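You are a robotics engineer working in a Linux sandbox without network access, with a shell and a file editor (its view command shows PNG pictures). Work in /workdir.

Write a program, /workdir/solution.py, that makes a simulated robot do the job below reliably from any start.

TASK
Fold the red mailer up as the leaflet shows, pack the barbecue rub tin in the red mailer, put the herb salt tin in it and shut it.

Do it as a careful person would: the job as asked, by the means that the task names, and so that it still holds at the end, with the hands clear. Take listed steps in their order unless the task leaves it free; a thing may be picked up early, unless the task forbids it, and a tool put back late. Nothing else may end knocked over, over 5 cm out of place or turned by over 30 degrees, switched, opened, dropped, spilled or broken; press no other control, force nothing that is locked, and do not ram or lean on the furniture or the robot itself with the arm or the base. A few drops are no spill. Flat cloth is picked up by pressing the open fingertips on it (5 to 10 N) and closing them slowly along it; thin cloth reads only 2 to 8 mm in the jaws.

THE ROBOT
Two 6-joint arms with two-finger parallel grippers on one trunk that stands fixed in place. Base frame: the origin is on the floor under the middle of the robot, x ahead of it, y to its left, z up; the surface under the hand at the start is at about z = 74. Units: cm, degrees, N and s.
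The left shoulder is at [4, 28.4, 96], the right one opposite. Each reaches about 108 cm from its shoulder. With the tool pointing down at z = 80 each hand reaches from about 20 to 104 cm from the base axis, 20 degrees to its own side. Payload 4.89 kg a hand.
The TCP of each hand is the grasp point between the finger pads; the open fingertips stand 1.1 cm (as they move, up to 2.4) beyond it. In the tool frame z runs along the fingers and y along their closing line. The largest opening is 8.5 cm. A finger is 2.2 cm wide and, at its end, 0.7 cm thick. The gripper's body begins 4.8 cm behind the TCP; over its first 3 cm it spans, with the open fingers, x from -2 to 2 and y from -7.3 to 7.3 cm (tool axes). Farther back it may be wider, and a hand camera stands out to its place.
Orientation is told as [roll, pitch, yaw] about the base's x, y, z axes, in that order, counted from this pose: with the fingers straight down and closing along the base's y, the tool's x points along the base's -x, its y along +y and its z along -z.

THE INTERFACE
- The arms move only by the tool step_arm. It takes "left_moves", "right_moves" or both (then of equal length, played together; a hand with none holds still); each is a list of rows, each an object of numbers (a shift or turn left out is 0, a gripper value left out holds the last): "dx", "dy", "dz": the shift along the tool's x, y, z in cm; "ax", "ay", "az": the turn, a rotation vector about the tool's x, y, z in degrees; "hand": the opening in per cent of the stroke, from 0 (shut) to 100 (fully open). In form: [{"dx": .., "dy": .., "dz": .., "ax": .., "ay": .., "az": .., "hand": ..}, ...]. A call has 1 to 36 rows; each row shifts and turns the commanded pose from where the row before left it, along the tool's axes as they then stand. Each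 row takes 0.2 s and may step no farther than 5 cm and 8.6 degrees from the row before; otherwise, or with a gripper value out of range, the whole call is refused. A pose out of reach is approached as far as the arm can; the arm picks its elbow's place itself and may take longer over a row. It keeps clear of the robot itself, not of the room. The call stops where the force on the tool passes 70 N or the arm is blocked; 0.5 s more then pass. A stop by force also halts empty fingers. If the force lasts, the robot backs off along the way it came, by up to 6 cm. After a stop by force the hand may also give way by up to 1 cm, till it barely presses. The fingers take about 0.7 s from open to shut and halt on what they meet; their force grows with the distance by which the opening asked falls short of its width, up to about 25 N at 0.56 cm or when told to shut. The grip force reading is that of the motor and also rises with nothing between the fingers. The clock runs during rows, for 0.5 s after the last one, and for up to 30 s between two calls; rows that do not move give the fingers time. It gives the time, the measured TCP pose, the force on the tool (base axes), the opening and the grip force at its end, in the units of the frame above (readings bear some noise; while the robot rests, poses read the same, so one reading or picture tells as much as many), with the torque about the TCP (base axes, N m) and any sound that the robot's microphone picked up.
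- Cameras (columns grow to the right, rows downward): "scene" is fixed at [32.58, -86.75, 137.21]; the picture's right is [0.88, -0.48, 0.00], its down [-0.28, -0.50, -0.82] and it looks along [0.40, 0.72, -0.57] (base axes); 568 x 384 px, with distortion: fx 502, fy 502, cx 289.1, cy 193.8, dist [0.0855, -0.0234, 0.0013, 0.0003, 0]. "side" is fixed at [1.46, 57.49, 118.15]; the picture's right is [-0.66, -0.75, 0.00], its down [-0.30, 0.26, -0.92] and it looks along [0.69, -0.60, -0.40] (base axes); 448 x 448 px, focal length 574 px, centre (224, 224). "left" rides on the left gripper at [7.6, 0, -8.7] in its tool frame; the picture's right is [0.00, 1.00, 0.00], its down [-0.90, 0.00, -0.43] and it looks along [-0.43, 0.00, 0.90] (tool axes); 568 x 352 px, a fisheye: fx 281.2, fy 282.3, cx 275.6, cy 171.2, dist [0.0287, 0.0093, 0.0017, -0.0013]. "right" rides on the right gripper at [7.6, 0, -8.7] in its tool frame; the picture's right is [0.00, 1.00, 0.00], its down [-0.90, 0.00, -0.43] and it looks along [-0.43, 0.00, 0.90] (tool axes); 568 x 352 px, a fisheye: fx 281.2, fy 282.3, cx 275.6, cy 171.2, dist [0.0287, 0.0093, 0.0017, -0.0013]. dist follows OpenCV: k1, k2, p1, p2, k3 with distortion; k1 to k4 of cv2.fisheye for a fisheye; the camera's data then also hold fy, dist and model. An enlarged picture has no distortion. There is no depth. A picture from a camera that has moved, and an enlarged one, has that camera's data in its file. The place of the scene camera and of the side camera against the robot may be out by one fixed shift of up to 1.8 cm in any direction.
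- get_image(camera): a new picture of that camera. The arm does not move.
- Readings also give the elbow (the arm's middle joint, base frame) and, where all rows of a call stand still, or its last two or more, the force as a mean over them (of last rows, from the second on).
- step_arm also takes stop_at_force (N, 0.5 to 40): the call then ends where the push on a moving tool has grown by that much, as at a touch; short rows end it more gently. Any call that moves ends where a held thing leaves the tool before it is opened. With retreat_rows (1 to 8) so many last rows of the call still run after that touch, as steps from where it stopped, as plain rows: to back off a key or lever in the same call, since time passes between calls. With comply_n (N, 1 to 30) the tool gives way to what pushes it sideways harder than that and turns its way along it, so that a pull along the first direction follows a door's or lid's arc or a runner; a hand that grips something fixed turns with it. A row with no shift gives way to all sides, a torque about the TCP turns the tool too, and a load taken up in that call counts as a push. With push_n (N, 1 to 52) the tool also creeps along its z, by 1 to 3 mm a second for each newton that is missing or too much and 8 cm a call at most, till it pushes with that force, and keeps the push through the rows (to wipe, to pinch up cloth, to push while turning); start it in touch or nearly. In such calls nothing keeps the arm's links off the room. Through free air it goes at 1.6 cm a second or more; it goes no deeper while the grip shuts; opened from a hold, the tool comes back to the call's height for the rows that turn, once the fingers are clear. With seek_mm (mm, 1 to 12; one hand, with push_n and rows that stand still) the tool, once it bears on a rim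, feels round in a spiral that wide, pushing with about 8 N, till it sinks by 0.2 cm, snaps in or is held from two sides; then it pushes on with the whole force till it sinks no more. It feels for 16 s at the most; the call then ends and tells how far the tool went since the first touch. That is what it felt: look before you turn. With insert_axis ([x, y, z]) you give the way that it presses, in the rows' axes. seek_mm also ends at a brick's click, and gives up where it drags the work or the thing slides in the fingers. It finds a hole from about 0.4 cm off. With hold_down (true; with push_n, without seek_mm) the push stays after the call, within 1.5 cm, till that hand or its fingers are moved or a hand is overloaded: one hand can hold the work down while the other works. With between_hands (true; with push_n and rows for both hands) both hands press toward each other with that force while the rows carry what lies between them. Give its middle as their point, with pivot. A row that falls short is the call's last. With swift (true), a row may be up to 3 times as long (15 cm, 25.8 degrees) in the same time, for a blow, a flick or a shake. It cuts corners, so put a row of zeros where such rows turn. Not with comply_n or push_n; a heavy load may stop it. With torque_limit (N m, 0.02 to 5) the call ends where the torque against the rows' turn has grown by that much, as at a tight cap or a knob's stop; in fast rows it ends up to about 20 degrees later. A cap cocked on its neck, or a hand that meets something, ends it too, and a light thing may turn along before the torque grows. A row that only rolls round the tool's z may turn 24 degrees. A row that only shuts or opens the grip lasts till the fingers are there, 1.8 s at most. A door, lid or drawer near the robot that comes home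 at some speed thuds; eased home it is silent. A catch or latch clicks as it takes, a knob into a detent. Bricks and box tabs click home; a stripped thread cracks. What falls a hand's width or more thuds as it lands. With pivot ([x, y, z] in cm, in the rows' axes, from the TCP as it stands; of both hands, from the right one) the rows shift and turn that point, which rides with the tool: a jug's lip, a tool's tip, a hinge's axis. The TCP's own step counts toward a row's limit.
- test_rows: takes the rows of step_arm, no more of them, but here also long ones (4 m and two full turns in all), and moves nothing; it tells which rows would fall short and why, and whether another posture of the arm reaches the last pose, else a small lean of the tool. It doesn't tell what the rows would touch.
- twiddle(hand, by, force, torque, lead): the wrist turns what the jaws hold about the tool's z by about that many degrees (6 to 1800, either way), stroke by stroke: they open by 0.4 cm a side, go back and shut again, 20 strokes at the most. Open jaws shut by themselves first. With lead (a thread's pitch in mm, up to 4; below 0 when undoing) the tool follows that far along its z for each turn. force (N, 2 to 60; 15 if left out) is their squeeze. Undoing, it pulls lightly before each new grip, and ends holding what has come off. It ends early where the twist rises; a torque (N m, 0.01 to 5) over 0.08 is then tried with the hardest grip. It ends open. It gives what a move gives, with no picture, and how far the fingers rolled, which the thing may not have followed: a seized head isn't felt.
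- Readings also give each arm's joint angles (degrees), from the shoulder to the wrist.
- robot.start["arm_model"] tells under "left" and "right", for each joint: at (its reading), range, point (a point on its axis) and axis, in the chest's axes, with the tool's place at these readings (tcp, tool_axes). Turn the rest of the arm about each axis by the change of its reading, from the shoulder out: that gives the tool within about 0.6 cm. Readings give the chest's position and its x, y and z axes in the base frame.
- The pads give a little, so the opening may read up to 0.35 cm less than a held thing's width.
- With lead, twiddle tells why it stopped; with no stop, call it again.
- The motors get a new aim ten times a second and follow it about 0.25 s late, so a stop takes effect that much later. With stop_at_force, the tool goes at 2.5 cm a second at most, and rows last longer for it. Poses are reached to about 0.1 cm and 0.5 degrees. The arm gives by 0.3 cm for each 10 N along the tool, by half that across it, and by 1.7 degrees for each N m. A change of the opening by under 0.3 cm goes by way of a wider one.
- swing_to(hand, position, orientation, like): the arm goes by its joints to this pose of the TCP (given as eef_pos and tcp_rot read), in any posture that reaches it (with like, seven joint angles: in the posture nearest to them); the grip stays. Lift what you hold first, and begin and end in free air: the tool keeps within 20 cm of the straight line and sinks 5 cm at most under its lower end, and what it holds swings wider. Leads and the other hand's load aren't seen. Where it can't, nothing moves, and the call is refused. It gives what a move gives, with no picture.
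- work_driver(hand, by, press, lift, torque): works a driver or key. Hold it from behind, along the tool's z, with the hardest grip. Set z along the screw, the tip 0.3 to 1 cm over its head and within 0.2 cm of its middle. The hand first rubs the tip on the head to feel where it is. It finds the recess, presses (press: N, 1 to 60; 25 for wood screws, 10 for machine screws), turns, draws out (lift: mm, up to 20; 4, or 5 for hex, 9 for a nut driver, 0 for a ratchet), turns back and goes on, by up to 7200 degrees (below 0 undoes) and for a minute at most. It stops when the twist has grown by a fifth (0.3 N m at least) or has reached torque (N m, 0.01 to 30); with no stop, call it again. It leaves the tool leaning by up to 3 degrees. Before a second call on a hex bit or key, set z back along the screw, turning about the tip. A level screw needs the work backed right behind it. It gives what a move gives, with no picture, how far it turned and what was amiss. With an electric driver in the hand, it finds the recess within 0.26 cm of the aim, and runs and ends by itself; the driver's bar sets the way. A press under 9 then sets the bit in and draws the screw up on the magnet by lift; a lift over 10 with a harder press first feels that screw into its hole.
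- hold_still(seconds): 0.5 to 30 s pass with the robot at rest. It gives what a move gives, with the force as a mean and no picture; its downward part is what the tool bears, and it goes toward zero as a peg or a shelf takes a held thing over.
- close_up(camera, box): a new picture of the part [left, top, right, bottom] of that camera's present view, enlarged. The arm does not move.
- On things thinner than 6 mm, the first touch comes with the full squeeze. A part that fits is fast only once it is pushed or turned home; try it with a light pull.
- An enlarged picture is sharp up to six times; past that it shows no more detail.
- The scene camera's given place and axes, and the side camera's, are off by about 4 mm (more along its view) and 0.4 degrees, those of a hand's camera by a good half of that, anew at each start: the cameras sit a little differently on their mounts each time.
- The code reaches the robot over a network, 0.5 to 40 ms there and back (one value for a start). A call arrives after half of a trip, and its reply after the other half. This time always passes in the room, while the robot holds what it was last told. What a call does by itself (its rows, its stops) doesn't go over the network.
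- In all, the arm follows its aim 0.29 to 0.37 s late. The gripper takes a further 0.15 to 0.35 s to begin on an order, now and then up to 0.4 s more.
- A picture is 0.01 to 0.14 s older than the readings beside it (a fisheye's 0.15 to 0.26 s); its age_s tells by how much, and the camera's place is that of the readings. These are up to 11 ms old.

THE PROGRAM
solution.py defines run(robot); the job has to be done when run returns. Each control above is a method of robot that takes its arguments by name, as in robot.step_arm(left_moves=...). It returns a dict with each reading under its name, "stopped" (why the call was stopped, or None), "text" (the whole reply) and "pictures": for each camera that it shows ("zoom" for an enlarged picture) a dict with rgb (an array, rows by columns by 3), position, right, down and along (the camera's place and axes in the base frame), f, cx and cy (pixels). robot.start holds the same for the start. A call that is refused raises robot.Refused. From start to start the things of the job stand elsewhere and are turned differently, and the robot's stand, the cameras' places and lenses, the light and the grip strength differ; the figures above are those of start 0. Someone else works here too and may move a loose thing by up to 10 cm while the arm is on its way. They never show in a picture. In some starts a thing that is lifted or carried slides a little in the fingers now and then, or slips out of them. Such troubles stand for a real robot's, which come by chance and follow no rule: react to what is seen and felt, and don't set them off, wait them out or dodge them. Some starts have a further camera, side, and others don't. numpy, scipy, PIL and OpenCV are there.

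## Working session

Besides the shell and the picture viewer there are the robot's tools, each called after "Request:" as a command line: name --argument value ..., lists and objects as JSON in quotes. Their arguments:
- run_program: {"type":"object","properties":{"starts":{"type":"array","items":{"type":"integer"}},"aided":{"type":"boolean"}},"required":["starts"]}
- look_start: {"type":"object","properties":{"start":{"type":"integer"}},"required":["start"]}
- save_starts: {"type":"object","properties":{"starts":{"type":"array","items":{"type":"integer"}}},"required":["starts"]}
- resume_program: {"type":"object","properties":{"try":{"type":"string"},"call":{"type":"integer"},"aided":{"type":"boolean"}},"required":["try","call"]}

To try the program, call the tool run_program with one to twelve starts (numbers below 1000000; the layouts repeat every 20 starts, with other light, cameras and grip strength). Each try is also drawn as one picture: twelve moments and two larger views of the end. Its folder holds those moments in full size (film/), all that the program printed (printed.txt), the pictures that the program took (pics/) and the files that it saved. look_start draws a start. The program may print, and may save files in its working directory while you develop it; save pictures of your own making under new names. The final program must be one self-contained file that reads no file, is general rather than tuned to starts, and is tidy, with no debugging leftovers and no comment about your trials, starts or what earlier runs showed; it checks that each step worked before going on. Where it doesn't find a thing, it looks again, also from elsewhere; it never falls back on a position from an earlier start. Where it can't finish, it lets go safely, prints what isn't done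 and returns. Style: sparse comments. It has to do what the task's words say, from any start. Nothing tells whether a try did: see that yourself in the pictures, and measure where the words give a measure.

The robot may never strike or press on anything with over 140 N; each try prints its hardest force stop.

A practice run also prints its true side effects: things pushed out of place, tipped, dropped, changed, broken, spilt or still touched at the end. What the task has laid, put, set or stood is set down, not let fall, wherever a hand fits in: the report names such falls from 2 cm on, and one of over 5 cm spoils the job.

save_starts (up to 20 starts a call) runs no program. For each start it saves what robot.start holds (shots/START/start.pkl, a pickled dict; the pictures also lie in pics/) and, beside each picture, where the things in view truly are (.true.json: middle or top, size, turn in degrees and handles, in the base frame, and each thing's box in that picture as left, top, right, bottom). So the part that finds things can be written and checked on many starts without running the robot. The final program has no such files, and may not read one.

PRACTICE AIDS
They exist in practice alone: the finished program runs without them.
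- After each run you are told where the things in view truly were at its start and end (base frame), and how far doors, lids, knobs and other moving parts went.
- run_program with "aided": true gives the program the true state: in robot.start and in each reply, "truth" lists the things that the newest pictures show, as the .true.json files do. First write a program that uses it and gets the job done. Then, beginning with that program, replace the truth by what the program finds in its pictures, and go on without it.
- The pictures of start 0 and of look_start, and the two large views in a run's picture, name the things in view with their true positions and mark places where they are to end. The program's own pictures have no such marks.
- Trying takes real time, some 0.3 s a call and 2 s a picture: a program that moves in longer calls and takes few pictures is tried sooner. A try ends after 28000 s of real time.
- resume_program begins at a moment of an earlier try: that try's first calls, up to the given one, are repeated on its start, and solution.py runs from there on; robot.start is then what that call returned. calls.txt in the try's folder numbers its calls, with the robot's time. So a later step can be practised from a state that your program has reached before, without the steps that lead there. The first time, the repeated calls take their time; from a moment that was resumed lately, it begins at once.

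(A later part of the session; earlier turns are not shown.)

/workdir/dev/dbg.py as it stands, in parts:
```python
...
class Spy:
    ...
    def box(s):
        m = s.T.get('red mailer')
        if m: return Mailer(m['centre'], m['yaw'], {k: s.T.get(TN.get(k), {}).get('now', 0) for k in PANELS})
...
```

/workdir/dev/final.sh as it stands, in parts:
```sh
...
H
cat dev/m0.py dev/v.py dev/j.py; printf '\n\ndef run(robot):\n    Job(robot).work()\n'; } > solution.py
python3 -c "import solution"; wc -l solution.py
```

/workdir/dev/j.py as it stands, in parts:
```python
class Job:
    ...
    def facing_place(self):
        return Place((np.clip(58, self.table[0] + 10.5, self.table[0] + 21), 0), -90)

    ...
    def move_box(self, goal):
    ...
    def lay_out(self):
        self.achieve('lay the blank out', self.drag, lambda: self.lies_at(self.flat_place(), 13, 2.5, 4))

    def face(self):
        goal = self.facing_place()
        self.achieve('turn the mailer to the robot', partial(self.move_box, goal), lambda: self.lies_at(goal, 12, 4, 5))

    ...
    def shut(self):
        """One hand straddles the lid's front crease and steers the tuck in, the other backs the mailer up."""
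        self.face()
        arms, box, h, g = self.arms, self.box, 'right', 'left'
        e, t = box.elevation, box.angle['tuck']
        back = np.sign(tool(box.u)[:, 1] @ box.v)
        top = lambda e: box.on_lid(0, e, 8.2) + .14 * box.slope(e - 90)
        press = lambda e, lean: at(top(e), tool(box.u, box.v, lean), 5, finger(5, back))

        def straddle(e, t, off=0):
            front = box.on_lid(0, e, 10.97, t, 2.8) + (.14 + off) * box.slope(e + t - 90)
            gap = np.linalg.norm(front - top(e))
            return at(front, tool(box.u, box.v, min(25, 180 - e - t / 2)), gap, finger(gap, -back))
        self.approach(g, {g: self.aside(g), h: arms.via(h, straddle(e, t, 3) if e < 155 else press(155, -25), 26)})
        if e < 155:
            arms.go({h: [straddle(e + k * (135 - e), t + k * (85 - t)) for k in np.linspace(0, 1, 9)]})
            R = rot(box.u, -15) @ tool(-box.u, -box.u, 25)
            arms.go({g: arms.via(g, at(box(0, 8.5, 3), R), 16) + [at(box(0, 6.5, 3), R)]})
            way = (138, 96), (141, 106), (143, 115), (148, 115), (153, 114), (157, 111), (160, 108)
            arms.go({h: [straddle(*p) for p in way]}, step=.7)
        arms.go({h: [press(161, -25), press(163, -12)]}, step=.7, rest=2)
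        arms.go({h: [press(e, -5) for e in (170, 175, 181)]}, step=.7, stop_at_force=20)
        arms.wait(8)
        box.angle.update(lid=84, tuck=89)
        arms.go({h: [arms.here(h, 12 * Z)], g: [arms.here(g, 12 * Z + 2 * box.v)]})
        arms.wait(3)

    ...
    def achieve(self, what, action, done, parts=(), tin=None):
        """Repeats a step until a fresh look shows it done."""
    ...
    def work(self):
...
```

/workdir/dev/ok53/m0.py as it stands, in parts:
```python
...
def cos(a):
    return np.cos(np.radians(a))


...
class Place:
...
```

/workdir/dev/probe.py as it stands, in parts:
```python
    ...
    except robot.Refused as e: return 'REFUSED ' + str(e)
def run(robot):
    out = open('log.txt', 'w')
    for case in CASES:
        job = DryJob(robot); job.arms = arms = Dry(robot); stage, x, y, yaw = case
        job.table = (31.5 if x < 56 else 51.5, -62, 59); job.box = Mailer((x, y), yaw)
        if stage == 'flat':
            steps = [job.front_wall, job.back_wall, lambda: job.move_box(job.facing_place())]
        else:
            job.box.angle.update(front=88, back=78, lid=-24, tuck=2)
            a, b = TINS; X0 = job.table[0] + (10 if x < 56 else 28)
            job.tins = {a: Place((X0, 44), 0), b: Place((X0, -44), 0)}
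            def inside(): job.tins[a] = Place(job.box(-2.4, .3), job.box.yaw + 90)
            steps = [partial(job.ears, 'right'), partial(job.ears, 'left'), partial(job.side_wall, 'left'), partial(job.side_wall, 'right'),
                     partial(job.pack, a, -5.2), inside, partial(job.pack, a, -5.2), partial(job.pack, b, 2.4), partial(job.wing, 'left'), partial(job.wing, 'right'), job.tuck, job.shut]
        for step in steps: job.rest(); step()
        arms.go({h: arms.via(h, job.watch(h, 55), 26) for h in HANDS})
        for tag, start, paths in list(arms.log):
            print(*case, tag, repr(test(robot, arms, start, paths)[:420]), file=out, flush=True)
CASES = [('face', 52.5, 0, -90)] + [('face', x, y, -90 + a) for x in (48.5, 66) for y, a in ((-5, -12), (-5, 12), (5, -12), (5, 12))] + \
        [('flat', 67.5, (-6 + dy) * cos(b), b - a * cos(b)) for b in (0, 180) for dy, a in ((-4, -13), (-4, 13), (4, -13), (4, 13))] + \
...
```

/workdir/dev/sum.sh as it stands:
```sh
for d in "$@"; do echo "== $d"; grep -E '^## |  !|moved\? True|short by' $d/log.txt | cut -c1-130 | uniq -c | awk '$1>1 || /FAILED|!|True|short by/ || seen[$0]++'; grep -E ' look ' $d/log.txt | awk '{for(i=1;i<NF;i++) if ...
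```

```bash
cd /workdir && grep -c . runs/057_start2/log.txt; grep -vc 'every row' runs/057_start2/log.txt; grep -v 'every row' runs/057_start2/log.txt | sed 's/hand would fall short//g; s/the arm would meet//g; s/another posture of the arm reaches the last pose/alt/g; s/no clear posture reaches the last pose from here/none/g' | cut -c1-210 | head -60
```

```text
1418
33
face 66 -5 -102 clamp:755 'left : row 7, 8, 9, 10 (row 7: joint 3 at its end (1 is at the shoulder); short by 1.7 cm and 12.0 degrees; none; it does with the tool turned by [-1.0, -14.0, 5.0] degrees about the 
face 66 -5 -102 clamp:756 'left : row 3, 4, 5, 6, 7, 8, 9, 10 (row 3: joint 3 at its end (1 is at the shoulder); short by 2.4 cm and 6.0 degrees; none; it does with the tool turned by [-1.0, -14.0, 5.0] degrees
face 66 -5 -102 wing:931 'left : row 3, 4 (row 3: joint 3 at its end (1 is at the shoulder); short by 2.4 cm and 6.0 degrees; alt)'
face 66 -5 -102 wing:935 'left : row 3 (row 3: joint 3 at its end (1 is at the shoulder); short by 0.8 cm and 2.0 degrees; none; it does with the tool turned by [-15.0, -1.0, -2.0] degrees about the base axes)'
face 66 -5 -78 clamp:755 'right : row 7, 8 (row 7: joint 3 at its end (1 is at the shoulder); short by 0.4 cm and 3.0 degrees; alt)'
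face 66 -5 -78 clamp:756 'right : row 3 (row 3: joint 3 at its end (1 is at the shoulder); short by 0.6 cm and 2.0 degrees; alt)'
face 66 -5 -78 wing:931 'right : row 3 (row 3: joint 3 at its end (1 is at the shoulder); short by 0.6 cm and 2.0 degrees; alt)'
face 66 -5 -78 tuck:951 'right : row 7, 8, 9, 10 (row 7: joint 3 at its end (1 is at the shoulder); short by 0.7 cm and 3.0 degrees; none; it does with the tool turned by [3.0, -15.0, 0.0] degrees about the bas
face 66 -5 -78 tuck:952 'right : row 3, 4 (row 3: joint 3 at its end (1 is at the shoulder); short by 0.7 cm and 3.0 degrees; alt)'
face 66 -5 -78 shut:974 'right : row 7, 8 (row 7: joint 3 at its end (1 is at the shoulder); short by 1.5 cm and 8.0 degrees; alt)'
face 66 -5 -78 shut:976 'right : row 3 (row 3: joint 3 at its end (1 is at the shoulder); short by 1.2 cm and 6.0 degrees; alt)'
face 66 5 -102 clamp:755 'left : row 7, 8 (row 7: joint 3 at its end (1 is at the shoulder); short by 0.5 cm and 3.0 degrees; alt)'
face 66 5 -102 clamp:756 'left : row 3 (row 3: joint 3 at its end (1 is at the shoulder); short by 0.6 cm and 2.0 degrees; alt)'
face 66 5 -102 wing:931 'left : row 3 (row 3: joint 3 at its end (1 is at the shoulder); short by 0.6 cm and 2.0 degrees; alt)'
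face 66 5 -102 tuck:951 'right : row 7, 8, 9, 10 (row 7: joint 3 at its end (1 is at the shoulder); short by 1.7 cm and 6.0 degrees; none; it does with the tool turned by [-6.0, -29.0, 0.0] degrees about the ba
face 66 5 -102 tuck:952 'right : row 3, 4 (row 3: joint 3 at its end (1 is at the shoulder); short by 1.6 cm and 4.0 degrees; alt)'
face 66 5 -102 tuck:954 'right : row 3 (row 3: joint 3 at its end (1 is at the shoulder); short by 0.7 cm and 2.0 degrees; alt)'
face 66 5 -102 shut:974 'right : row 7, 8, 9, 10 (row 7: joint 3 at its end (1 is at the shoulder); short by 1.8 cm and 7.0 degrees; none; it does with the tool turned by [7.0, -12.0, -4.0] degrees about the ba
face 66 5 -102 shut:976 'right : row 3, 4 (row 3: joint 3 at its end (1 is at the shoulder); short by 1.7 cm and 5.0 degrees; alt)'
face 66 5 -78 clamp:755 'right : row 7, 8, 9, 10 (row 7: joint 3 at its end (1 is at the shoulder); short by 1.7 cm and 12.0 degrees; none; it does with the tool turned by [1.0, -14.0, -5.0] degrees about the b
face 66 5 -78 clamp:756 'right : row 3, 4, 5, 6, 7, 8, 9, 10 (row 3: joint 3 at its end (1 is at the shoulder); short by 2.0 cm and 7.0 degrees; none; it does with the tool turned by [1.0, -14.0, -5.0] degrees 
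face 66 5 -78 wing:931 'right : row 3, 4 (row 3: joint 3 at its end (1 is at the shoulder); short by 2.0 cm and 7.0 degrees; alt)'
face 66 5 -78 wing:935 'right : row 3 (row 3: joint 3 at its end (1 is at the shoulder); short by 0.6 cm and 2.0 degrees; alt)'
face 66 5 -78 tuck:951 'right : row 7, 8, 9, 10 (row 7: joint 3 at its end (1 is at the shoulder); short by 5.7 cm and 26.0 degrees; none; it does with the tool turned by [6.0, -29.0, 0.0] degrees about the bas
face 66 5 -78 tuck:952 'right : row 3, 4, 5, 6, 7, 8, 9, 10 (row 3: joint 3 at its end (1 is at the shoulder); short by 5.2 cm and 18.0 degrees; none; it does with the tool turned by [6.0, -29.0, 0.0] degrees a
face 66 5 -78 tuck:954 'right : row 3, 4, 5 (row 3: joint 3 at its end (1 is at the shoulder); short by 4.2 cm and 15.0 degrees; alt)'
face 66 5 -78 shut:974 'right : row 7, 8, 9, 10 (row 7: joint 3 at its end (1 is at the shoulder); short by 5.3 cm and 27.0 degrees; none; it does with the tool turned by [6.0, -29.0, 0.0] degrees about the bas
face 66 5 -78 shut:976 'right : row 3, 4, 5 (row 3: joint 3 at its end (1 is at the shoulder); short by 4.9 cm and 20.0 degrees; alt)'
flat 67.5 -10.0 13.0 lift_lid:674 'right : row 4 (row 4:  the other arm; short by 2.7 cm and 0.0 degrees; alt)'
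flat 67.5 10.0 167.0 lift_lid:674 'left : row 4 (row 4:  the other arm; short by 3.2 cm and 0.0 degrees; alt)'
flat 42.5 10.0 193.0 front_wall:646 "left : row 5, 6, 7, 8, 9, 10 (row 5:  the robot's body; short by 1.1 cm and 5.0 degrees; none; it does with the tool turned by [-3.0, 11.0, -10.0] degrees about the base axe
flat 42.5 10.0 193.0 front_wall:647 "left : row 4, 5, 6, 7 (row 4:  the robot's body; short by 6.9 cm and 0.0 degrees; alt)"
flat 42.5 2.0 193.0 front_wall:646 "left : row 8 (row 8:  the robot's body; short by 2.2 cm and 0.0 degrees; alt)"
```

```bash
cd /workdir && python3 - <<'E'
p='dev/j.py'; s=open(p).read()
def rep(a,b,n=1):
    global s
    assert s.count(a)==n,(a,s.count(a)); s=s.replace(a,b)
rep("self.table[0] + 10.5, self.table[0] + 21","self.table[0] + 9, self.table[0] + 21")
rep("lambda: self.lies_at(goal, 12, 4, 5))","lambda: self.lies_at(goal, 12, 3, 5))")
rep("""        self.achieve('lay the blank out', self.drag, lambda: self.lies_at(self.flat_place(), 13, 2.5, 4))""",
"""        # The nearer the blank lies, the squarer it must be to leave the arms room.
        self.achieve('lay the blank out', self.drag, lambda: self.lies_at(self.flat_place(), min(13, self.box.c[0] - 33), 2.5, 4))""")
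rep('''backs the mailer up."""
        self.face()
''','''backs the mailer up."""
        if self.box.elevation < 110:
            self.face()
''')
open(p,'w').write(s)
s=open('dev/probe.py').read()
s=s[:s.index("CASES = [")].replace('def run(robot)','def probe(robot)')+'''CASES = [('face', 63.5, y, -90 + a) for y, a in ((0, 0), (0, 8), (0, -8), (-5, -12), (-5, 12), (5, -12), (5, 12))] + [('face', 62, 5, -78), ('face', 62, -5, -102)]
'''
open('dev/probe.py','w').write(s)
E
cat > dev/inj2.py <<'E'


# dev only: lay the blank out askew, and force a move of the mailer before the tuck and the shut
class Inj(Dev):
    skew = False
    def flat_place(s):
        p = super().flat_place()
        return Place(p.c, p.yaw - (11 if p.c[0] < 52 else 18) * cos(p.yaw)) if s.skew else p
    def lies_at(s, goal, turn, x, y):
        return super().lies_at(goal, 3.5 if s.skew else turn, x, y)
    def lay_out(s):
        s.skew = True
        try: super().lay_out()
        except Failed: pass
        s.skew = False
    def face(s):
        who = sys._getframe(1).f_code.co_name
        if who in ('tuck', 'shut') and who not in s.did:
            s.did.add(who); n = []
            g = s.facing_place(); g = Place(g.c + (2.5 * X if who == 'tuck' else 0), g.yaw + (6 if who == 'tuck' else 0))
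            s.achieve('forced move ' + who, lambda: (n.append(1), s.move_box(g)), lambda: bool(n))
        super().face()
    did = set()


def run(robot):
    spy = Spy(robot)
    if spy.T['red mailer']['yaw'] == 67: return probe(robot)
    Inj(spy).work()
E
cat dev/m0.py dev/v.py dev/j.py dev/dbg.py dev/probe.py dev/inj2.py > solution.py; python3 -c "import solution"
```

```text
(no output)
```

Request:
run_program --starts '[0,62,82,96,77,64,79]' --aided true

```text
start 0: the program ran to its end; ended at 14 s after 954 calls; force stops 0; side effects: none; picture: runs/058_start0/film.png
truly, at the start (base frame, cm): red mailer middle [63.5, -1.7, 74.1], turned 67.0 degrees; barbecue rub tin middle [73.7, 25.8, 74.9], turned 17.0 degrees; red mailer inside top [63.1, -1.6, 74.3], turned 67.0 degrees; herb salt tin middle [64.8, -34.4, 74.9], turned 94.0 degrees; red mailer left inner wall middle [55.5, -20.5, 74.1], turned to 0.0 degrees (shut 90.0, open 0.0); red mailer left wall top middle [56.9, -17.4, 74.1], turned to 0.0 degrees (shut 90.0, open 0.0); red mailer right inner wall middle [71.4, 17.1, 74.1], turned to 0.0 degrees (shut 90.0, open 0.0); red mailer left outer wall middle [58.2, -14.2, 74.1], turned to -0.0 degrees (shut 90.0, open 0.0); red mailer right wall top middle [70.1, 13.9, 74.1], turned to 0.0 degrees (shut 90.0, open 0.0); red mailer left front ear middle [66.6, -16.6, 74.1], turned to -0.0 degrees (shut 90.0, open 0.0); red mailer right outer wall middle [68.7, 10.7, 74.1], turned to -0.0 degrees (shut 90.0, open 0.0); red mailer right back ear middle [60.3, 13.2, 74.1], turned to 0.0 degrees (shut 90.0, open 0.0); red mailer left back ear middle [50.6, -9.9, 74.1], turned to 0.0 degrees (shut 90.0, open 0.0); red mailer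 right lid wing middle [51.9, 15.7, 74.1], turned to 0.0 degrees (shut 90.0, open 0.0); red mailer right front ear middle [76.3, 6.4, 74.1], turned to -0.0 degrees (shut 90.0, open 0.0); red mailer back wall middle [55.3, 1.7, 74.1], turned to -0.0 degrees (shut 90.0, open 0.0)
truly, at the end (base frame, cm): red mailer middle [63.5, -1.7, 74.1], turned 67.0 degrees; barbecue rub tin middle [73.7, 25.8, 74.9], turned 17.0 degrees; red mailer inside top [63.1, -1.6, 74.3], turned 67.0 degrees; herb salt tin middle [64.8, -34.4, 74.9], turned 94.0 degrees; red mailer left inner wall middle [55.5, -20.5, 74.1], turned to 0.0 degrees (shut 90.0, open 0.0); red mailer left wall top middle [56.9, -17.4, 74.1], turned to 0.0 degrees (shut 90.0, open 0.0); red mailer right inner wall middle [71.4, 17.1, 74.1], turned to 0.0 degrees (shut 90.0, open 0.0); red mailer left outer wall middle [58.2, -14.2, 74.1], turned to -0.0 degrees (shut 90.0, open 0.0); red mailer right wall top middle [70.1, 13.9, 74.1], turned to 0.0 degrees (shut 90.0, open 0.0); red mailer left front ear middle [66.6, -16.6, 74.1], turned to -0.0 degrees (shut 90.0, open 0.0); red mailer right outer wall middle [68.7, 10.7, 74.1], turned to -0.0 degrees (shut 90.0, open 0.0); red mailer right back ear middle [60.3, 13.2, 74.1], turned to 0.0 degrees (shut 90.0, open 0.0); red mailer left back ear middle [50.6, -9.9, 74.1], turned to 0.0 degrees (shut 90.0, open 0.0); red mailer right lid wing middle [51.9, 15.7, 74.1], turned to 0.0 degrees (shut 90.0, open 0.0); red mailer right front ear middle [76.3, 6.4, 74.1], turned to -0.0 degrees (shut 90.0, open 0.0); red mailer back wall middle [55.3, 1.7, 74.1], turned to -0.0 degrees (shut 90.0, open 0.0)
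truly, parts that move: red mailer left inner wall turns from 90 (shut) to 0 (open) degrees: 0 at the start, 0 to 0 on the way, 0 at the end; red mailer left wall top turns from 90 (shut) to 0 (open) degrees: 0 at the start, 0 to 0 on the way, 0 at the end; red mailer right inner wall turns from 90 (shut) to 0 (open) degrees: 0 at the start, 0 to 0 on the way, 0 at the end; red mailer left outer wall turns from 90 (shut) to 0 (open) degrees: -0 at the start, -0 to -0 on the way, -0 at the end; red mailer right wall top turns from 90 (shut) to 0 (open) degrees: 0 at the start, 0 to 0 on the way, 0 at the end; red mailer left front ear turns from 90 (shut) to 0 (open) degrees: -0 at the start, -0 to -0 on the way, -0 at the end; red mailer right outer wall turns from 90 (shut) to 0 (open) degrees: -0 at the start, -0 to -0 on the way, -0 at the end; red mailer right back ear turns from 90 (shut) to 0 (open) degrees: 0 at the start, 0 to 0 on the way, 0 at the end

start 62: the program ran to its end; ended at 712 s after 352 calls; force stops 1, the hardest at 70 N; side effects: none; picture: runs/058_start62/film.png
truly, at the start (base frame, cm): red mailer middle [51.5, 11.4, 74.1], turned -160.0 degrees; barbecue rub tin middle [57.7, 32.1, 74.9], turned -6.0 degrees; red mailer inside top [51.6, 11.0, 74.3], turned -160.0 degrees; herb salt tin middle [57.9, -33.4, 74.9], turned 23.0 degrees; red mailer tuck flap middle [60.3, -12.8, 74.1], turned to -0.0 degrees (shut 90.0, open 0.0); red mailer lid middle [57.4, -5.0, 74.1], turned to -0.0 degrees (shut 90.0, open 0.0); red mailer right lid wing middle [46.6, -9.0, 74.1], turned to 0.0 degrees (shut 90.0, open 0.0); red mailer back wall middle [54.5, 3.1, 74.1], turned to -0.0 degrees (shut 90.0, open 0.0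); red mailer left front ear middle [60.2, 23.8, 74.1], turned to -0.0 degrees (shut 90.0, open 0.0); red mailer right back ear middle [42.7, -1.0, 74.1], turned to 0.0 degrees (shut 90.0, open 0.0); red mailer left lid wing middle [68.3, -1.1, 74.1], turned to 0.0 degrees (shut 90.0, open 0.0); red mailer left inner wall middle [70.6, 18.4, 74.1], turned to 0.0 degrees (shut 90.0, open 0.0); red mailer left wall top middle [67.4, 17.2, 74.1], turned to 0.0 degrees (shut 90.0, open 0.0); red mailer left outer wall middle [64.1, 16.0, 74.1], turned to -0.0 degrees (shut 90.0, open 0.0); red mailer left back ear middle [66.2, 7.5, 74.1], turned to 0.0 degrees (shut 90.0, open 0.0); red mailer right outer wall middle [38.8, 6.8, 74.1], turned to -0.0 degrees (shut 90.0, open 0.0)
truly, at the end (base frame, cm): red mailer middle [52.2, 0.2, 74.1], turned -90.0 degrees; barbecue rub tin middle [52.0, 5.4, 75.2], turned 1.0 degrees; red mailer inside top [52.6, 0.2, 74.3], turned -90.0 degrees; red mailer left wall top middle [52.2, 10.3, 80.5], turned to 89.6 degrees (shut 90.0, open 0.0); red mailer right wall top middle [52.2, -9.8, 80.5], turned to 87.8 degrees (shut 90.0, open 0.0); red mailer left outer wall middle [52.2, 10.6, 77.3], turned to 89.6 degrees (shut 90.0, open 0.0); red mailer left back ear middle [55.3, 10.2, 77.1], turned to 89.5 degrees (shut 90.0, open 0.0); red mailer left lid wing middle [52.2, 9.5, 78.0], turned to 89.0 degrees (shut 90.0, open 0.0); red mailer left inner wall middle [52.2, 9.9, 77.4], turned to 89.7 degrees (shut 90.0, open 0.0); red mailer left front ear middle [49.0, 10.2, 77.2], turned to 89.5 degrees (shut 90.0, open 0.0); red mailer right outer wall middle [52.2, -10.1, 77.3], turned to 89.6 degrees (shut 90.0, open 0.0);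 red mailer right lid wing middle [52.2, -9.0, 78.0], turned to 89.0 degrees (shut 90.0, open 0.0); red mailer right inner wall middle [52.2, -9.4, 77.4], turned to 91.5 degrees (shut 90.0, open 0.0); red mailer right front ear middle [49.0, -9.8, 77.2], turned to 89.5 degrees (shut 90.0, open 0.0); mailer leaflet middle [81.1, -39.5, 87.3], turned -91.0 degrees; red mailer lid middle [52.2, 0.2, 80.4], turned to 89.6 degrees (shut 90.0, open 0.0)
truly, parts that move: red mailer tuck flap turns from 90 (shut) to 0 (open) degrees: -0 at the start, -24.3 to 112.3 on the way, 90.1 at the end; red mailer lid turns from 90 (shut) to 0 (open) degrees: -0 at the start, -50.2 to 89.6 on the way, 89.6 at the end; red mailer right lid wing turns from 90 (shut) to 0 (open) degrees: 0 at the start, -0.5 to 149.8 on the way, 89 at the end; red mailer back wall turns from 90 (shut) to 0 (open) degrees: -0 at the start, -0 to 144.6 on the way, 91.2 at the end; red mailer left front ear turns from 90 (shut) to 0 (open) degrees: -0 at the start, -49.7 to 152.2 on the way, 89.5 at the end; red mailer right back ear turns from 90 (shut) to 0 (open) degrees: 0 at the start, -22.7 to 151.9 on the way, 89.5 at the end; red mailer left lid wing turns from 90 (shut) to 0 (open) degrees: 0 at the start, 0 to 145.5 on the way, 89 at the end; red mailer left inner wall turns from 90 (shut) to 0 (open) degrees: 0 at the start, 0 to 109.5 on the way, 89.7 at the end
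Both tins are packed and the mailer is shut.

start 82: the program ran to its end; ended at 678 s after 332 calls; force stops 0; side effects: none; picture: runs/058_start82/film.png
truly, at the start (base frame, cm): red mailer middle [51.5, 11.4, 74.1], turned -160.0 degrees; barbecue rub tin middle [57.7, 32.1, 74.9], turned -6.0 degrees; red mailer inside top [51.6, 11.0, 74.3], turned -160.0 degrees; herb salt tin middle [57.9, -33.4, 74.9], turned 23.0 degrees; mailer leaflet middle [81.1, -39.5, 87.3], turned -91.0 degrees; red mailer tuck flap middle [60.3, -12.8, 74.1], turned to -0.0 degrees (shut 90.0, open 0.0); red mailer left lid wing middle [68.3, -1.1, 74.1], turned to 0.0 degrees (shut 90.0, open 0.0); red mailer lid middle [57.4, -5.0, 74.1], turned to -0.0 degrees (shut 90.0, open 0.0); red mailer front wall middle [48.5, 19.6, 74.1], turned to 0.0 degrees (shut 90.0, open 0.0); red mailer left front ear middle [60.2, 23.8, 74.1], turned to -0.0 degrees (shut 90.0, open 0.0); red mailer right lid wing middle [46.6, -9.0, 74.1], turned to 0.0 degrees (shut 90.0, open 0.0); red mailer right front ear middle [36.7, 15.2, 74.1], turned to -0.0 degrees (shut 90.0, open 0.0); red mailer left outer wall middle [64.1, 16.0, 74.1], turned to -0.0 degrees (shut 90.0, open 0.0); red mailer left back ear middle [66.2, 7.5, 74.1], turned to 0.0 degrees (shut 90.0, open 0.0); red mailer back wall middle [54.5, 3.1, 74.1], turned to -0.0 degrees (shut 90.0, open 0.0); red mailer left wall top middle [67.4, 17.2, 74.1], turned to 0.0 degrees (shut 90.0, open 0.0)
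truly, at the end (base frame, cm): red mailer middle [52.3, 0.3, 74.1], turned -89.0 degrees; barbecue rub tin middle [52.2, 5.5, 75.2], turned 1.0 degrees; red mailer inside top [52.7, 0.3, 74.3], turned -89.0 degrees; herb salt tin middle [52.7, -2.3, 75.2], turned 1.0 degrees; red mailer left wall top middle [52.2, 10.3, 80.5], turned to 87.3 degrees (shut 90.0, open 0.0); red mailer right wall top middle [52.4, -9.7, 80.5], turned to 87.2 degrees (shut 90.0, open 0.0); red mailer left outer wall middle [52.2, 10.7, 77.3], turned to 89.6 degrees (shut 90.0, open 0.0); red mailer left back ear middle [55.3, 10.3, 77.1], turned to 89.5 degrees (shut 90.0, open 0.0); red mailer left lid wing middle [52.2, 9.5, 78.0], turned to 89.0 degrees (shut 90.0, open 0.0); red mailer right outer wall middle [52.4, -10.0, 77.3], turned to 89.6 degrees (shut 90.0, open 0.0); red mailer left inner wall middle [52.2, 9.9, 77.4], turned to 92.0 degrees (shut 90.0, open 0.0); red mailer right back ear middle [55.5, -9.7, 77.1], turned to 89.5 degrees (shut 90.0, open 0.0); red mailer right lid wing middle [52.4, -8.9, 78.0], turned to 89.0 degrees (shut 90.0, open 0.0); red mailer right inner wall middle [52.4, -9.3, 77.4], turned to 92.2 degrees (shut 90.0, open 0.0); red mailer left front ear middle [49.0, 10.3, 77.2], turned to 89.5 degrees (shut 90.0, open 0.0); red mailer right front ear middle [49.2, -9.7, 77.2], turned to 89.5 degrees (shut 90.0, open 0.0)
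truly, parts that move: red mailer tuck flap turns from 90 (shut) to 0 (open) degrees: -0 at the start, -22.7 to 113 on the way, 89.9 at the end; red mailer left lid wing turns from 90 (shut) to 0 (open) degrees: 0 at the start, 0 to 145 on the way, 89 at the end; red mailer lid turns from 90 (shut) to 0 (open) degrees: -0 at the start, -47.9 to 89.8 on the way, 89.8 at the end; red mailer front wall turns from 90 (shut) to 0 (open) degrees: 0 at the start, 0 to 151.4 on the way, 89.1 at the end; red mailer left front ear turns from 90 (shut) to 0 (open) degrees: -0 at the start, -46.3 to 152.8 on the way, 89.5 at the end; red mailer right lid wing turns from 90 (shut) to 0 (open) degrees: 0 at the start, -0.3 to 147.8 on the way, 89 at the end; red mailer right front ear turns from 90 (shut) to 0 (open) degrees: -0 at the start, -46.3 to 152.3 on the way, 89.5 at the end; red mailer left outer wall turns from 90 (shut) to 0 (open) degrees: -0 at the start, -0.1 to 90.4 on the way, 89.6 at the end
Both tins are packed and the mailer is shut.

start 96: the program ran to its end; ended at 748 s after 375 calls; force stops 1, the hardest at 70 N; side effects: none; picture: runs/058_start96/film.png
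truly, at the start (base frame, cm): red mailer middle [61.2, -2.6, 74.1], turned -12.0 degrees; barbecue rub tin middle [54.3, 35.2, 74.9], turned -110.0 degrees; red mailer inside top [61.3, -2.2, 74.3], turned -12.0 degrees; herb salt tin middle [48.7, -37.8, 74.9], turned -135.0 degrees; red mailer front wall middle [59.3, -11.1, 74.1], turned to 0.0 degrees (shut 90.0, open 0.0); red mailer right front ear middle [71.5, -13.7, 74.1], turned to -0.0 degrees (shut 90.0, open 0.0); red mailer tuck flap middle [66.8, 22.6, 74.1], turned to -0.0 degrees (shut 90.0, open 0.0); red mailer lid middle [65.0, 14.5, 74.1], turned to -0.0 degrees (shut 90.0, open 0.0); red mailer left front ear middle [47.1, -8.3, 74.1], turned to -0.0 degrees (shut 90.0, open 0.0); red mailer right outer wall middle [74.4, -5.5, 74.1], turned to -0.0 degrees (shut 90.0, open 0.0); red mailer left lid wing middle [53.7, 17.0, 74.1], turned to 0.0 degrees (shut 90.0, open 0.0); red mailer right wall top middle [77.8, -6.2, 74.1], turned to 0.0 degrees (shut 90.0, open 0.0); red mailer right lid wing middle [76.2, 12.0, 74.1], turned to 0.0 degrees (shut 90.0, open 0.0); red mailer right inner wall middle [81.1, -7.0, 74.1], turned to 0.0 degrees (shut 90.0, open 0.0); red mailer back wall middle [63.1, 6.1, 74.1], turned to -0.0 degrees (shut 90.0, open 0.0); red mailer left outer wall middle [48.0, 0.4, 74.1], turned to -0.0 degrees (shut 90.0, open 0.0)
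truly, at the end (base frame, cm): red mailer middle [57.0, 0.4, 74.1], turned -90.0 degrees; barbecue rub tin middle [57.0, 5.4, 75.2], turned 179.0 degrees; red mailer inside top [57.4, 0.4, 74.3], turned -90.0 degrees; herb salt tin middle [57.4, -2.1, 75.2], turned 180.0 degrees; red mailer left wall top middle [57.1, 10.4, 80.5], turned to 89.3 degrees (shut 90.0, open 0.0); red mailer right wall top middle [57.0, -9.7, 80.5], turned to 89.8 degrees (shut 90.0, open 0.0); red mailer left outer wall middle [57.1, 10.7, 77.3], turned to 89.6 degrees (shut 90.0, open 0.0); red mailer right outer wall middle [57.0, -10.0, 77.3], turned to 89.6 degrees (shut 90.0, open 0.0); red mailer right back ear middle [60.1, -9.7, 77.1], turned to 89.5 degrees (shut 90.0, open 0.0); red mailer left back ear middle [60.2, 10.4, 77.1], turned to 89.5 degrees (shut 90.0, open 0.0); red mailer left lid wing middle [57.1, 9.6, 78.0], turned to 89.0 degrees (shut 90.0, open 0.0); red mailer right lid wing middle [57.1, -8.9, 78.0], turned to 89.0 degrees (shut 90.0, open 0.0); red mailer left inner wall middle [57.1, 10.0, 77.4], turned to 90.0 degrees (shut 90.0, open 0.0); red mailer right inner wall middle [57.0, -9.3, 77.4], turned to 89.5 degrees (shut 90.0, open 0.0); red mailer left front ear middle [53.9, 10.4, 77.2], turned to 89.5 degrees (shut 90.0, open 0.0); red mailer right front ear middle [53.8, -9.6, 77.2], turned to 89.5 degrees (shut 90.0, open 0.0)
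truly, parts that move: red mailer front wall turns from 90 (shut) to 0 (open) degrees: 0 at the start, 0 to 153.3 on the way, 89.1 at the end; red mailer right front ear turns from 90 (shut) to 0 (open) degrees: -0 at the start, -53.1 to 151.7 on the way, 89.5 at the end; red mailer tuck flap turns from 90 (shut) to 0 (open) degrees: -0 at the start, -24.3 to 119.7 on the way, 89.5 at the end; red mailer lid turns from 90 (shut) to 0 (open) degrees: -0 at the start, -50 to 90.1 on the way, 90.1 at the end; red mailer left front ear turns from 90 (shut) to 0 (open) degrees: -0 at the start, -53.1 to 152.3 on the way, 89.5 at the end; red mailer right outer wall turns from 90 (shut) to 0 (open) degrees: -0 at the start, -0.1 to 90.4 on the way, 89.6 at the end; red mailer left lid wing turns from 90 (shut) to 0 (open) degrees: 0 at the start, -0.1 to 146.5 on the way, 89 at the end; red mailer right wall top turns from 90 (shut) to 0 (open) degrees: 0 at the start, 0 to 99.3 on the way, 89.8 at the end
Both tins are packed and the mailer is shut.

start 77: the program ran to its end; ended at 843 s after 394 calls; force stops 0; side effects: none; picture: runs/058_start77/film.png
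truly, at the start (base frame, cm): red mailer middle [55.4, -6.6, 74.1], turned -77.0 degrees; barbecue rub tin middle [55.9, 35.2, 74.9], turned 57.0 degrees; red mailer inside top [55.8, -6.5, 74.3], turned -77.0 degrees; herb salt tin middle [46.2, -33.2, 74.9], turned -5.0 degrees; red mailer left inner wall middle [50.8, 13.3, 74.1], turned to 0.0 degrees (shut 90.0, open 0.0); red mailer left wall top middle [51.6, 10.0, 74.1], turned to 0.0 degrees (shut 90.0, open 0.0); red mailer left outer wall middle [52.4, 6.6, 74.1], turned to -0.0 degrees (shut 90.0, open 0.0); red mailer left back ear middle [61.1, 7.6, 74.1], turned to 0.0 degrees (shut 90.0, open 0.0); red mailer right inner wall middle [60.1, -26.4, 74.1], turned to 0.0 degrees (shut 90.0, open 0.0); red mailer right wall top middle [59.3, -23.1, 74.1], turned to 0.0 degrees (shut 90.0, open 0.0); red mailer left front ear middle [44.2, 3.7, 74.1], turned to -0.0 degrees (shut 90.0, open 0.0); red mailer left lid wing middle [69.9, 8.6, 74.1], turned to 0.0 degrees (shut 90.0, open 0.0); red mailer right outer wall middle [58.5, -19.7, 74.1], turned to -0.0 degrees (shut 90.0, open 0.0); red mailer right front ear middle [49.8, -20.7, 74.1], turned to -0.0 degrees (shut 90.0, open 0.0); red mailer right back ear middle [66.7, -16.8, 74.1], turned to 0.0 degrees (shut 90.0, open 0.0); red mailer back wall middle [64.0, -4.6, 74.1], turned to -0.0 degrees (shut 90.0, open 0.0)
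truly, at the end (base frame, cm): red mailer middle [56.7, 0.2, 74.1], turned -90.0 degrees; barbecue rub tin middle [56.5, 5.2, 75.2], turned -1.0 degrees; red mailer inside top [57.1, 0.2, 74.3], turned -90.0 degrees; herb salt tin middle [56.2, -2.4, 75.2], turned 1.0 degrees; red mailer left wall top middle [56.7, 10.2, 80.5], turned to 90.3 degrees (shut 90.0, open 0.0); red mailer right wall top middle [56.8, -9.9, 80.5], turned to 87.5 degrees (shut 90.0, open 0.0); red mailer left outer wall middle [56.7, 10.5, 77.3], turned to 89.6 degrees (shut 90.0, open 0.0); red mailer left back ear middle [59.7, 10.2, 77.1], turned to 89.5 degrees (shut 90.0, open 0.0); red mailer right outer wall middle [56.8, -10.2, 77.3], turned to 89.6 degrees (shut 90.0, open 0.0); red mailer left lid wing middle [56.7, 9.4, 78.1], turned to 89.0 degrees (shut 90.0, open 0.0); red mailer right back ear middle [59.9, -9.8, 77.1], turned to 89.5 degrees (shut 90.0, open 0.0); red mailer left inner wall middle [56.7, 9.8, 77.3], turned to 89.0 degrees (shut 90.0, open 0.0); red mailer right lid wing middle [56.8, -9.1, 78.1], turned to 89.0 degrees (shut 90.0, open 0.0); red mailer right inner wall middle [56.8, -9.5, 77.4], turned to 91.8 degrees (shut 90.0, open 0.0); red mailer left front ear middle [53.5, 10.2, 77.2], turned to 89.5 degrees (shut 90.0, open 0.0); red mailer right front ear middle [53.6, -9.9, 77.2], turned to 89.5 degrees (shut 90.0, open 0.0)
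truly, parts that move: red mailer left inner wall turns from 90 (shut) to 0 (open) degrees: 0 at the start, 0 to 109.4 on the way, 89 at the end; red mailer left wall top turns from 90 (shut) to 0 (open) degrees: 0 at the start, -0.3 to 99.3 on the way, 90.3 at the end; red mailer left outer wall turns from 90 (shut) to 0 (open) degrees: -0 at the start, -0.1 to 90.4 on the way, 89.6 at the end; red mailer left back ear turns from 90 (shut) to 0 (open) degrees: 0 at the start, -18.6 to 151.3 on the way, 89.5 at the end; red mailer right inner wall turns from 90 (shut) to 0 (open) degrees: 0 at the start, 0 to 107.2 on the way, 91.8 at the end; red mailer right wall top turns from 90 (shut) to 0 (open) degrees: 0 at the start, 0 to 99.2 on the way, 87.5 at the end; red mailer left front ear turns from 90 (shut) to 0 (open) degrees: -0 at the start, -49.8 to 152.7 on the way, 89.5 at the end; red mailer left lid wing turns from 90 (shut) to 0 (open) degrees: 0 at the start, 0 to 148.7 on the way, 89 at the end
Both tins are packed and the mailer is shut.

start 64: the program ran to its end; ended at 765 s after 367 calls; force stops 1, the hardest at 70 N; side effects: none; picture: runs/058_start64/film.png
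truly, at the start (base frame, cm): red mailer middle [72.6, -1.7, 74.1], turned -47.0 degrees; barbecue rub tin middle [68.1, 34.1, 74.9], turned -90.0 degrees; red mailer inside top [72.9, -1.5, 74.3], turned -47.0 degrees; herb salt tin middle [72.5, -29.4, 74.9], turned -92.0 degrees; red mailer left inner wall middle [58.6, 13.1, 74.1], turned to 0.0 degrees (shut 90.0, open 0.0); red mailer left back ear middle [70.4, 13.3, 74.1], turned to 0.0 degrees (shut 90.0, open 0.0); red mailer left wall top middle [61.0, 10.6, 74.1], turned to 0.0 degrees (shut 90.0, open 0.0); red mailer left lid wing middle [77.5, 18.6, 74.1], turned to 0.0 degrees (shut 90.0, open 0.0); red mailer left outer wall middle [63.4, 8.1, 74.1], turned to -0.0 degrees (shut 90.0, open 0.0); red mailer left front ear middle [57.7, 1.4, 74.1], turned to -0.0 degrees (shut 90.0, open 0.0); red mailer front wall middle [66.2, -7.8, 74.1], turned to 0.0 degrees (shut 90.0, open 0.0); red mailer right front ear middle [74.9, -16.8, 74.1], turned to -0.0 degrees (shut 90.0, open 0.0); red mailer lid middle [85.3, 10.2, 74.1], turned to -0.0 degrees (shut 90.0, open 0.0); red mailer back wall middle [79.0, 4.3, 74.1], turned to -0.0 degrees (shut 90.0, open 0.0); red mailer tuck flap middle [91.4, 15.9, 74.1], turned to -0.0 degrees (shut 90.0, open 0.0)
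truly, at the end (base frame, cm): red mailer middle [60.2, 0.2, 74.1], turned -90.0 degrees; barbecue rub tin middle [60.0, 5.4, 75.2], turned -179.0 degrees; red mailer inside top [60.6, 0.2, 74.3], turned -90.0 degrees; herb salt tin middle [60.0, -2.3, 75.2], turned -180.0 degrees; red mailer left wall top middle [60.2, 10.2, 80.4], turned to 91.1 degrees (shut 90.0, open 0.0); red mailer right wall top middle [60.2, -9.9, 80.5], turned to 89.0 degrees (shut 90.0, open 0.0); red mailer left outer wall middle [60.2, 10.5, 77.3], turned to 89.6 degrees (shut 90.0, open 0.0); red mailer left back ear middle [63.2, 10.2, 77.1], turned to 89.5 degrees (shut 90.0, open 0.0); red mailer right outer wall middle [60.2, -10.2, 77.3], turned to 89.6 degrees (shut 90.0, open 0.0); red mailer left lid wing middle [60.2, 9.4, 78.1], turned to 89.0 degrees (shut 90.0, open 0.0); red mailer right back ear middle [63.2, -9.9, 77.1], turned to 89.5 degrees (shut 90.0, open 0.0); red mailer left inner wall middle [60.2, 9.8, 77.3], turned to 88.2 degrees (shut 90.0, open 0.0); red mailer right lid wing middle [60.1, -9.1, 78.1], turned to 89.0 degrees (shut 90.0, open 0.0); red mailer right inner wall middle [60.2, -9.5, 77.4], turned to 90.4 degrees (shut 90.0, open 0.0); red mailer left front ear middle [57.0, 10.2, 77.2], turned to 89.5 degrees (shut 90.0, open 0.0); red mailer right front ear middle [57.0, -9.9, 77.2], turned to 89.5 degrees (shut 90.0, open 0.0)
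truly, parts that move: red mailer left inner wall turns from 90 (shut) to 0 (open) degrees: 0 at the start, 0 to 108.5 on the way, 88.2 at the end; red mailer left back ear turns from 90 (shut) to 0 (open) degrees: 0 at the start, -17.7 to 151.2 on the way, 89.5 at the end; red mailer left wall top turns from 90 (shut) to 0 (open) degrees: 0 at the start, 0 to 99.3 on the way, 91.1 at the end; red mailer left lid wing turns from 90 (shut) to 0 (open) degrees: 0 at the start, 0 to 148.2 on the way, 89 at the end; red mailer left outer wall turns from 90 (shut) to 0 (open) degrees: -0 at the start, -0.1 to 90.4 on the way, 89.6 at the end; red mailer left front ear turns from 90 (shut) to 0 (open) degrees: -0 at the start, -56.7 to 153.1 on the way, 89.5 at the end; red mailer front wall turns from 90 (shut) to 0 (open) degrees: 0 at the start, 0 to 154.4 on the way, 89.1 at the end; red mailer right front ear turns from 90 (shut) to 0 (open) degrees: -0 at the start, -56.7 to 152.2 on the way, 89.5 at the end
Both tins are packed and the mailer is shut.

start 79: the program ran to its end; ended at 741 s after 359 calls; force stops 0; side effects: none; picture: runs/058_start79/film.png
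truly, at the start (base frame, cm): red mailer middle [76.3, -1.4, 74.1], turned 168.0 degrees; barbecue rub tin middle [80.9, 21.3, 74.9], turned 43.0 degrees; red mailer inside top [76.2, -1.8, 74.3], turned 168.0 degrees; herb salt tin middle [69.8, -41.1, 74.9], turned 72.0 degrees; red mailer tuck flap middle [70.9, -26.6, 74.1], turned to -0.0 degrees (shut 90.0, open 0.0); red mailer right front ear middle [65.9, 9.7, 74.1], turned to -0.0 degrees (shut 90.0, open 0.0); red mailer lid middle [72.6, -18.5, 74.1], turned to -0.0 degrees (shut 90.0, open 0.0); red mailer left lid wing middle [83.9, -20.9, 74.1], turned to 0.0 degrees (shut 90.0, open 0.0); red mailer front wall middle [78.1, 7.2, 74.1], turned to 0.0 degrees (shut 90.0, open 0.0); red mailer right lid wing middle [61.4, -16.1, 74.1], turned to 0.0 degrees (shut 90.0, open 0.0); red mailer right wall top middle [59.7, 2.2, 74.1], turned to 0.0 degrees (shut 90.0, open 0.0); red mailer right outer wall middle [63.1, 1.4, 74.1], turned to -0.0 degrees (shut 90.0, open 0.0); red mailer right inner wall middle [56.3, 2.9, 74.1], turned to 0.0 degrees (shut 90.0, open 0.0); red mailer back wall middle [74.5, -10.0, 74.1], turned to -0.0 degrees (shut 90.0, open 0.0); red mailer left back ear middle [86.7, -12.5, 74.1], turned to 0.0 degrees (shut 90.0, open 0.0); red mailer right back ear middle [62.3, -7.3, 74.1], turned to 0.0 degrees (shut 90.0, open 0.0)
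truly, at the end (base frame, cm): red mailer middle [60.3, 0.1, 74.1], turned -89.0 degrees; barbecue rub tin middle [60.1, 5.2, 75.2], turned 1.0 degrees; red mailer inside top [60.7, 0.1, 74.3], turned -89.0 degrees; herb salt tin middle [60.3, -2.5, 75.2], turned 1.0 degrees; red mailer left wall top middle [60.2, 10.1, 80.4], turned to 91.5 degrees (shut 90.0, open 0.0); red mailer right wall top middle [60.4, -10.0, 80.5], turned to 88.1 degrees (shut 90.0, open 0.0); red mailer left outer wall middle [60.2, 10.4, 77.3], turned to 89.6 degrees (shut 90.0, open 0.0); red mailer right outer wall middle [60.4, -10.3, 77.3], turned to 89.6 degrees (shut 90.0, open 0.0); red mailer left back ear middle [63.3, 10.1, 77.1], turned to 89.5 degrees (shut 90.0, open 0.0); red mailer right back ear middle [63.5, -9.9, 77.1], turned to 89.5 degrees (shut 90.0, open 0.0); red mailer left lid wing middle [60.3, 9.3, 78.0], turned to 89.0 degrees (shut 90.0, open 0.0); red mailer left inner wall middle [60.2, 9.7, 77.3], turned to 87.9 degrees (shut 90.0, open 0.0); red mailer right lid wing middle [60.4, -9.2, 78.0], turned to 89.0 degrees (shut 90.0, open 0.0); red mailer right inner wall middle [60.4, -9.6, 77.4], turned to 91.2 degrees (shut 90.0, open 0.0); red mailer left front ear middle [57.0, 10.0, 77.2], turned to 89.5 degrees (shut 90.0, open 0.0); red mailer right front ear middle [57.2, -10.0, 77.2], turned to 89.5 degrees (shut 90.0, open 0.0)
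truly, parts that move: red mailer tuck flap turns from 90 (shut) to 0 (open) degrees: -0 at the start, -23.1 to 107.9 on the way, 89.3 at the end; red mailer right front ear turns from 90 (shut) to 0 (open) degrees: -0 at the start, -49.2 to 152.4 on the way, 89.5 at the end; red mailer lid turns from 90 (shut) to 0 (open) degrees: -0 at the start, -46.9 to 90.4 on the way, 90.4 at the end; red mailer left lid wing turns from 90 (shut) to 0 (open) degrees: 0 at the start, 0 to 146 on the way, 89 at the end; red mailer front wall turns from 90 (shut) to 0 (open) degrees: 0 at the start, 0 to 152.2 on the way, 89.1 at the end; red mailer right lid wing turns from 90 (shut) to 0 (open) degrees: 0 at the start, -0.4 to 149.1 on the way, 89 at the end; red mailer right wall top turns from 90 (shut) to 0 (open) degrees: 0 at the start, 0 to 99.4 on the way, 88.1 at the end; red mailer right outer wall turns from 90 (shut) to 0 (open) degrees: -0 at the start, -0.1 to 90.4 on the way, 89.6 at the end
Both tins are packed and the mailer is shut.
```

```bash
cd /workdir; sh dev/sum.sh runs/058_start{62,82,96,77,64,79} 2>/dev/null | grep -v 'held thing' | cut -c1-130; for s in 62 82 96 77 64 79; do sh dev/sum.sh runs/058_start$s | grep -v 'held thing' | cut -c1-130; done; echo; grep -v 'every row' runs/058_start0/log.txt | sed 's/hand would fall short//g; s/joint 3 at its end (1 is at the shoulder)/J3/' | cut -c1-110
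```

```text
== runs/058_start62
      1   ! 64 stopped in row 6 (left hand): the force on the tool passed its limit at 70 N (the readings are from after the stop)
      1 ## FAILED Failed('stopped in row 6 (left hand): the force on the tool passed its limit at 70 N (the readings are from afte
      1 ## raise the front wall
      2 ## pack the barbecue rub tin
max mis 0.014
== runs/058_start82
      2 ## pack the barbecue rub tin
max mis 0.010
== runs/058_start96
      2 ## pack the barbecue rub tin
      1   ! 269 stopped in row 6 (right hand): the force on the tool passed its limit at 70 N (the readings are from after the sto
      1 ## FAILED Failed('stopped in row 6 (right hand): the force on the tool passed its limit at 70 N (the readings are from aft
      1 ## pack the herb salt tin
max mis 0.014
== runs/058_start77
      8 ## lay the blank out
      2 ## pack the barbecue rub tin
max mis 0.033
== runs/058_start64
      1   ! 94 stopped in row 3 (right hand): the force on the tool passed its limit at 70 N (the readings are from after the stop
      1 ## FAILED Failed('stopped in row 3 (right hand): the force on the tool passed its limit at 70 N (the readings are from aft
      1 ## raise the back wall
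      2 ## pack the barbecue rub tin
      1 ## pack the herb salt tin
max mis 0.016
== runs/058_start79
      3 ## lay the blank out
      2 ## raise the back wall
      2 ## pack the barbecue rub tin
max mis 0.007
== runs/058_start62
      1   ! 64 stopped in row 6 (left hand): the force on the tool passed its limit at 70 N (the readings are from after the stop)
      1 ## FAILED Failed('stopped in row 6 (left hand): the force on the tool passed its limit at 70 N (the readings are from afte
      1 ## raise the front wall
      2 ## pack the barbecue rub tin
max mis 0.014
== runs/058_start82
      2 ## pack the barbecue rub tin
max mis 0.010
== runs/058_start96
      2 ## pack the barbecue rub tin
      1   ! 269 stopped in row 6 (right hand): the force on the tool passed its limit at 70 N (the readings are from after the sto
      1 ## FAILED Failed('stopped in row 6 (right hand): the force on the tool passed its limit at 70 N (the readings are from aft
      1 ## pack the herb salt tin
max mis 0.014
== runs/058_start77
      8 ## lay the blank out
      2 ## pack the barbecue rub tin
max mis 0.033
== runs/058_start64
      1   ! 94 stopped in row 3 (right hand): the force on the tool passed its limit at 70 N (the readings are from after the stop
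      1 ## FAILED Failed('stopped in row 3 (right hand): the force on the tool passed its limit at 70 N (the readings are from aft
      1 ## raise the back wall
      2 ## pack the barbecue rub tin
      1 ## pack the herb salt tin
max mis 0.016
== runs/058_start79
      3 ## lay the blank out
      2 ## raise the back wall
      2 ## pack the barbecue rub tin
max mis 0.007

face 63.5 0 -82 tuck:952 'right : row 7, 8, 9, 10 (row 7: J3; short by 0.5 cm and 2.0 degrees; no clear postur
face 63.5 0 -82 tuck:953 'right : row 3, 4 (row 3: J3; short by 0.6 cm and 1.0 degrees; another posture of the
face 63.5 0 -82 shut:976 'right : row 7, 8 (row 7: J3; short by 1.2 cm and 5.0 degrees; another posture of the
face 63.5 0 -82 shut:978 'right : row 3 (row 3: J3; short by 1.1 cm and 3.0 degrees; another posture of the ar
face 63.5 -5 -102 clamp:756 'left : row 7, 8 (row 7: J3; short by 0.3 cm and 1.0 degrees; another posture of t
face 63.5 -5 -102 clamp:757 'left : row 3 (row 3: J3; short by 0.3 cm and 1.0 degrees; another posture of the 
face 63.5 -5 -102 wing:932 'left : row 3 (row 3: J3; short by 0.3 cm and 1.0 degrees; another posture of the a
face 63.5 5 -78 clamp:756 'right : row 7, 8 (row 7: J3; short by 0.3 cm and 2.0 degrees; another posture of th
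face 63.5 5 -78 clamp:757 'right : row 3 (row 3: J3; short by 0.4 cm and 1.0 degrees; another posture of the a
face 63.5 5 -78 wing:932 'right : row 3 (row 3: J3; short by 0.4 cm and 1.0 degrees; another posture of the ar
face 63.5 5 -78 tuck:952 'right : row 7, 8, 9, 10 (row 7: J3; short by 3.8 cm and 17.0 degrees; no clear postu
face 63.5 5 -78 tuck:953 'right : row 3, 4, 5, 6, 7, 8, 9, 10 (row 3: J3; short by 3.5 cm and 9.0 degrees; no 
face 63.5 5 -78 tuck:955 'right : row 3, 4, 5 (row 3: J3; short by 2.6 cm and 6.0 degrees; another posture of 
face 63.5 5 -78 shut:976 'right : row 7, 8, 9, 10 (row 7: J3; short by 3.6 cm and 19.0 degrees; no clear postu
face 63.5 5 -78 shut:978 'right : row 3, 4 (row 3: J3; short by 3.9 cm and 11.0 degrees; another posture of th
face 62 5 -78 tuck:952 'right : row 7, 8, 9, 10 (row 7: J3; short by 2.5 cm and 12.0 degrees; no clear posture
face 62 5 -78 tuck:953 'right : row 3, 4 (row 3: J3; short by 2.4 cm and 6.0 degrees; another posture of the a
face 62 5 -78 tuck:955 'right : row 3 (row 3: J3; short by 1.3 cm and 3.0 degrees; another posture of the arm 
face 62 5 -78 shut:976 'right : row 7, 8, 9, 10 (row 7: J3; short by 2.7 cm and 13.0 degrees; no clear posture
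face 62 5 -78 shut:978 'right : row 3, 4 (row 3: J3; short by 2.9 cm and 8.0 degrees; another posture of the a
```

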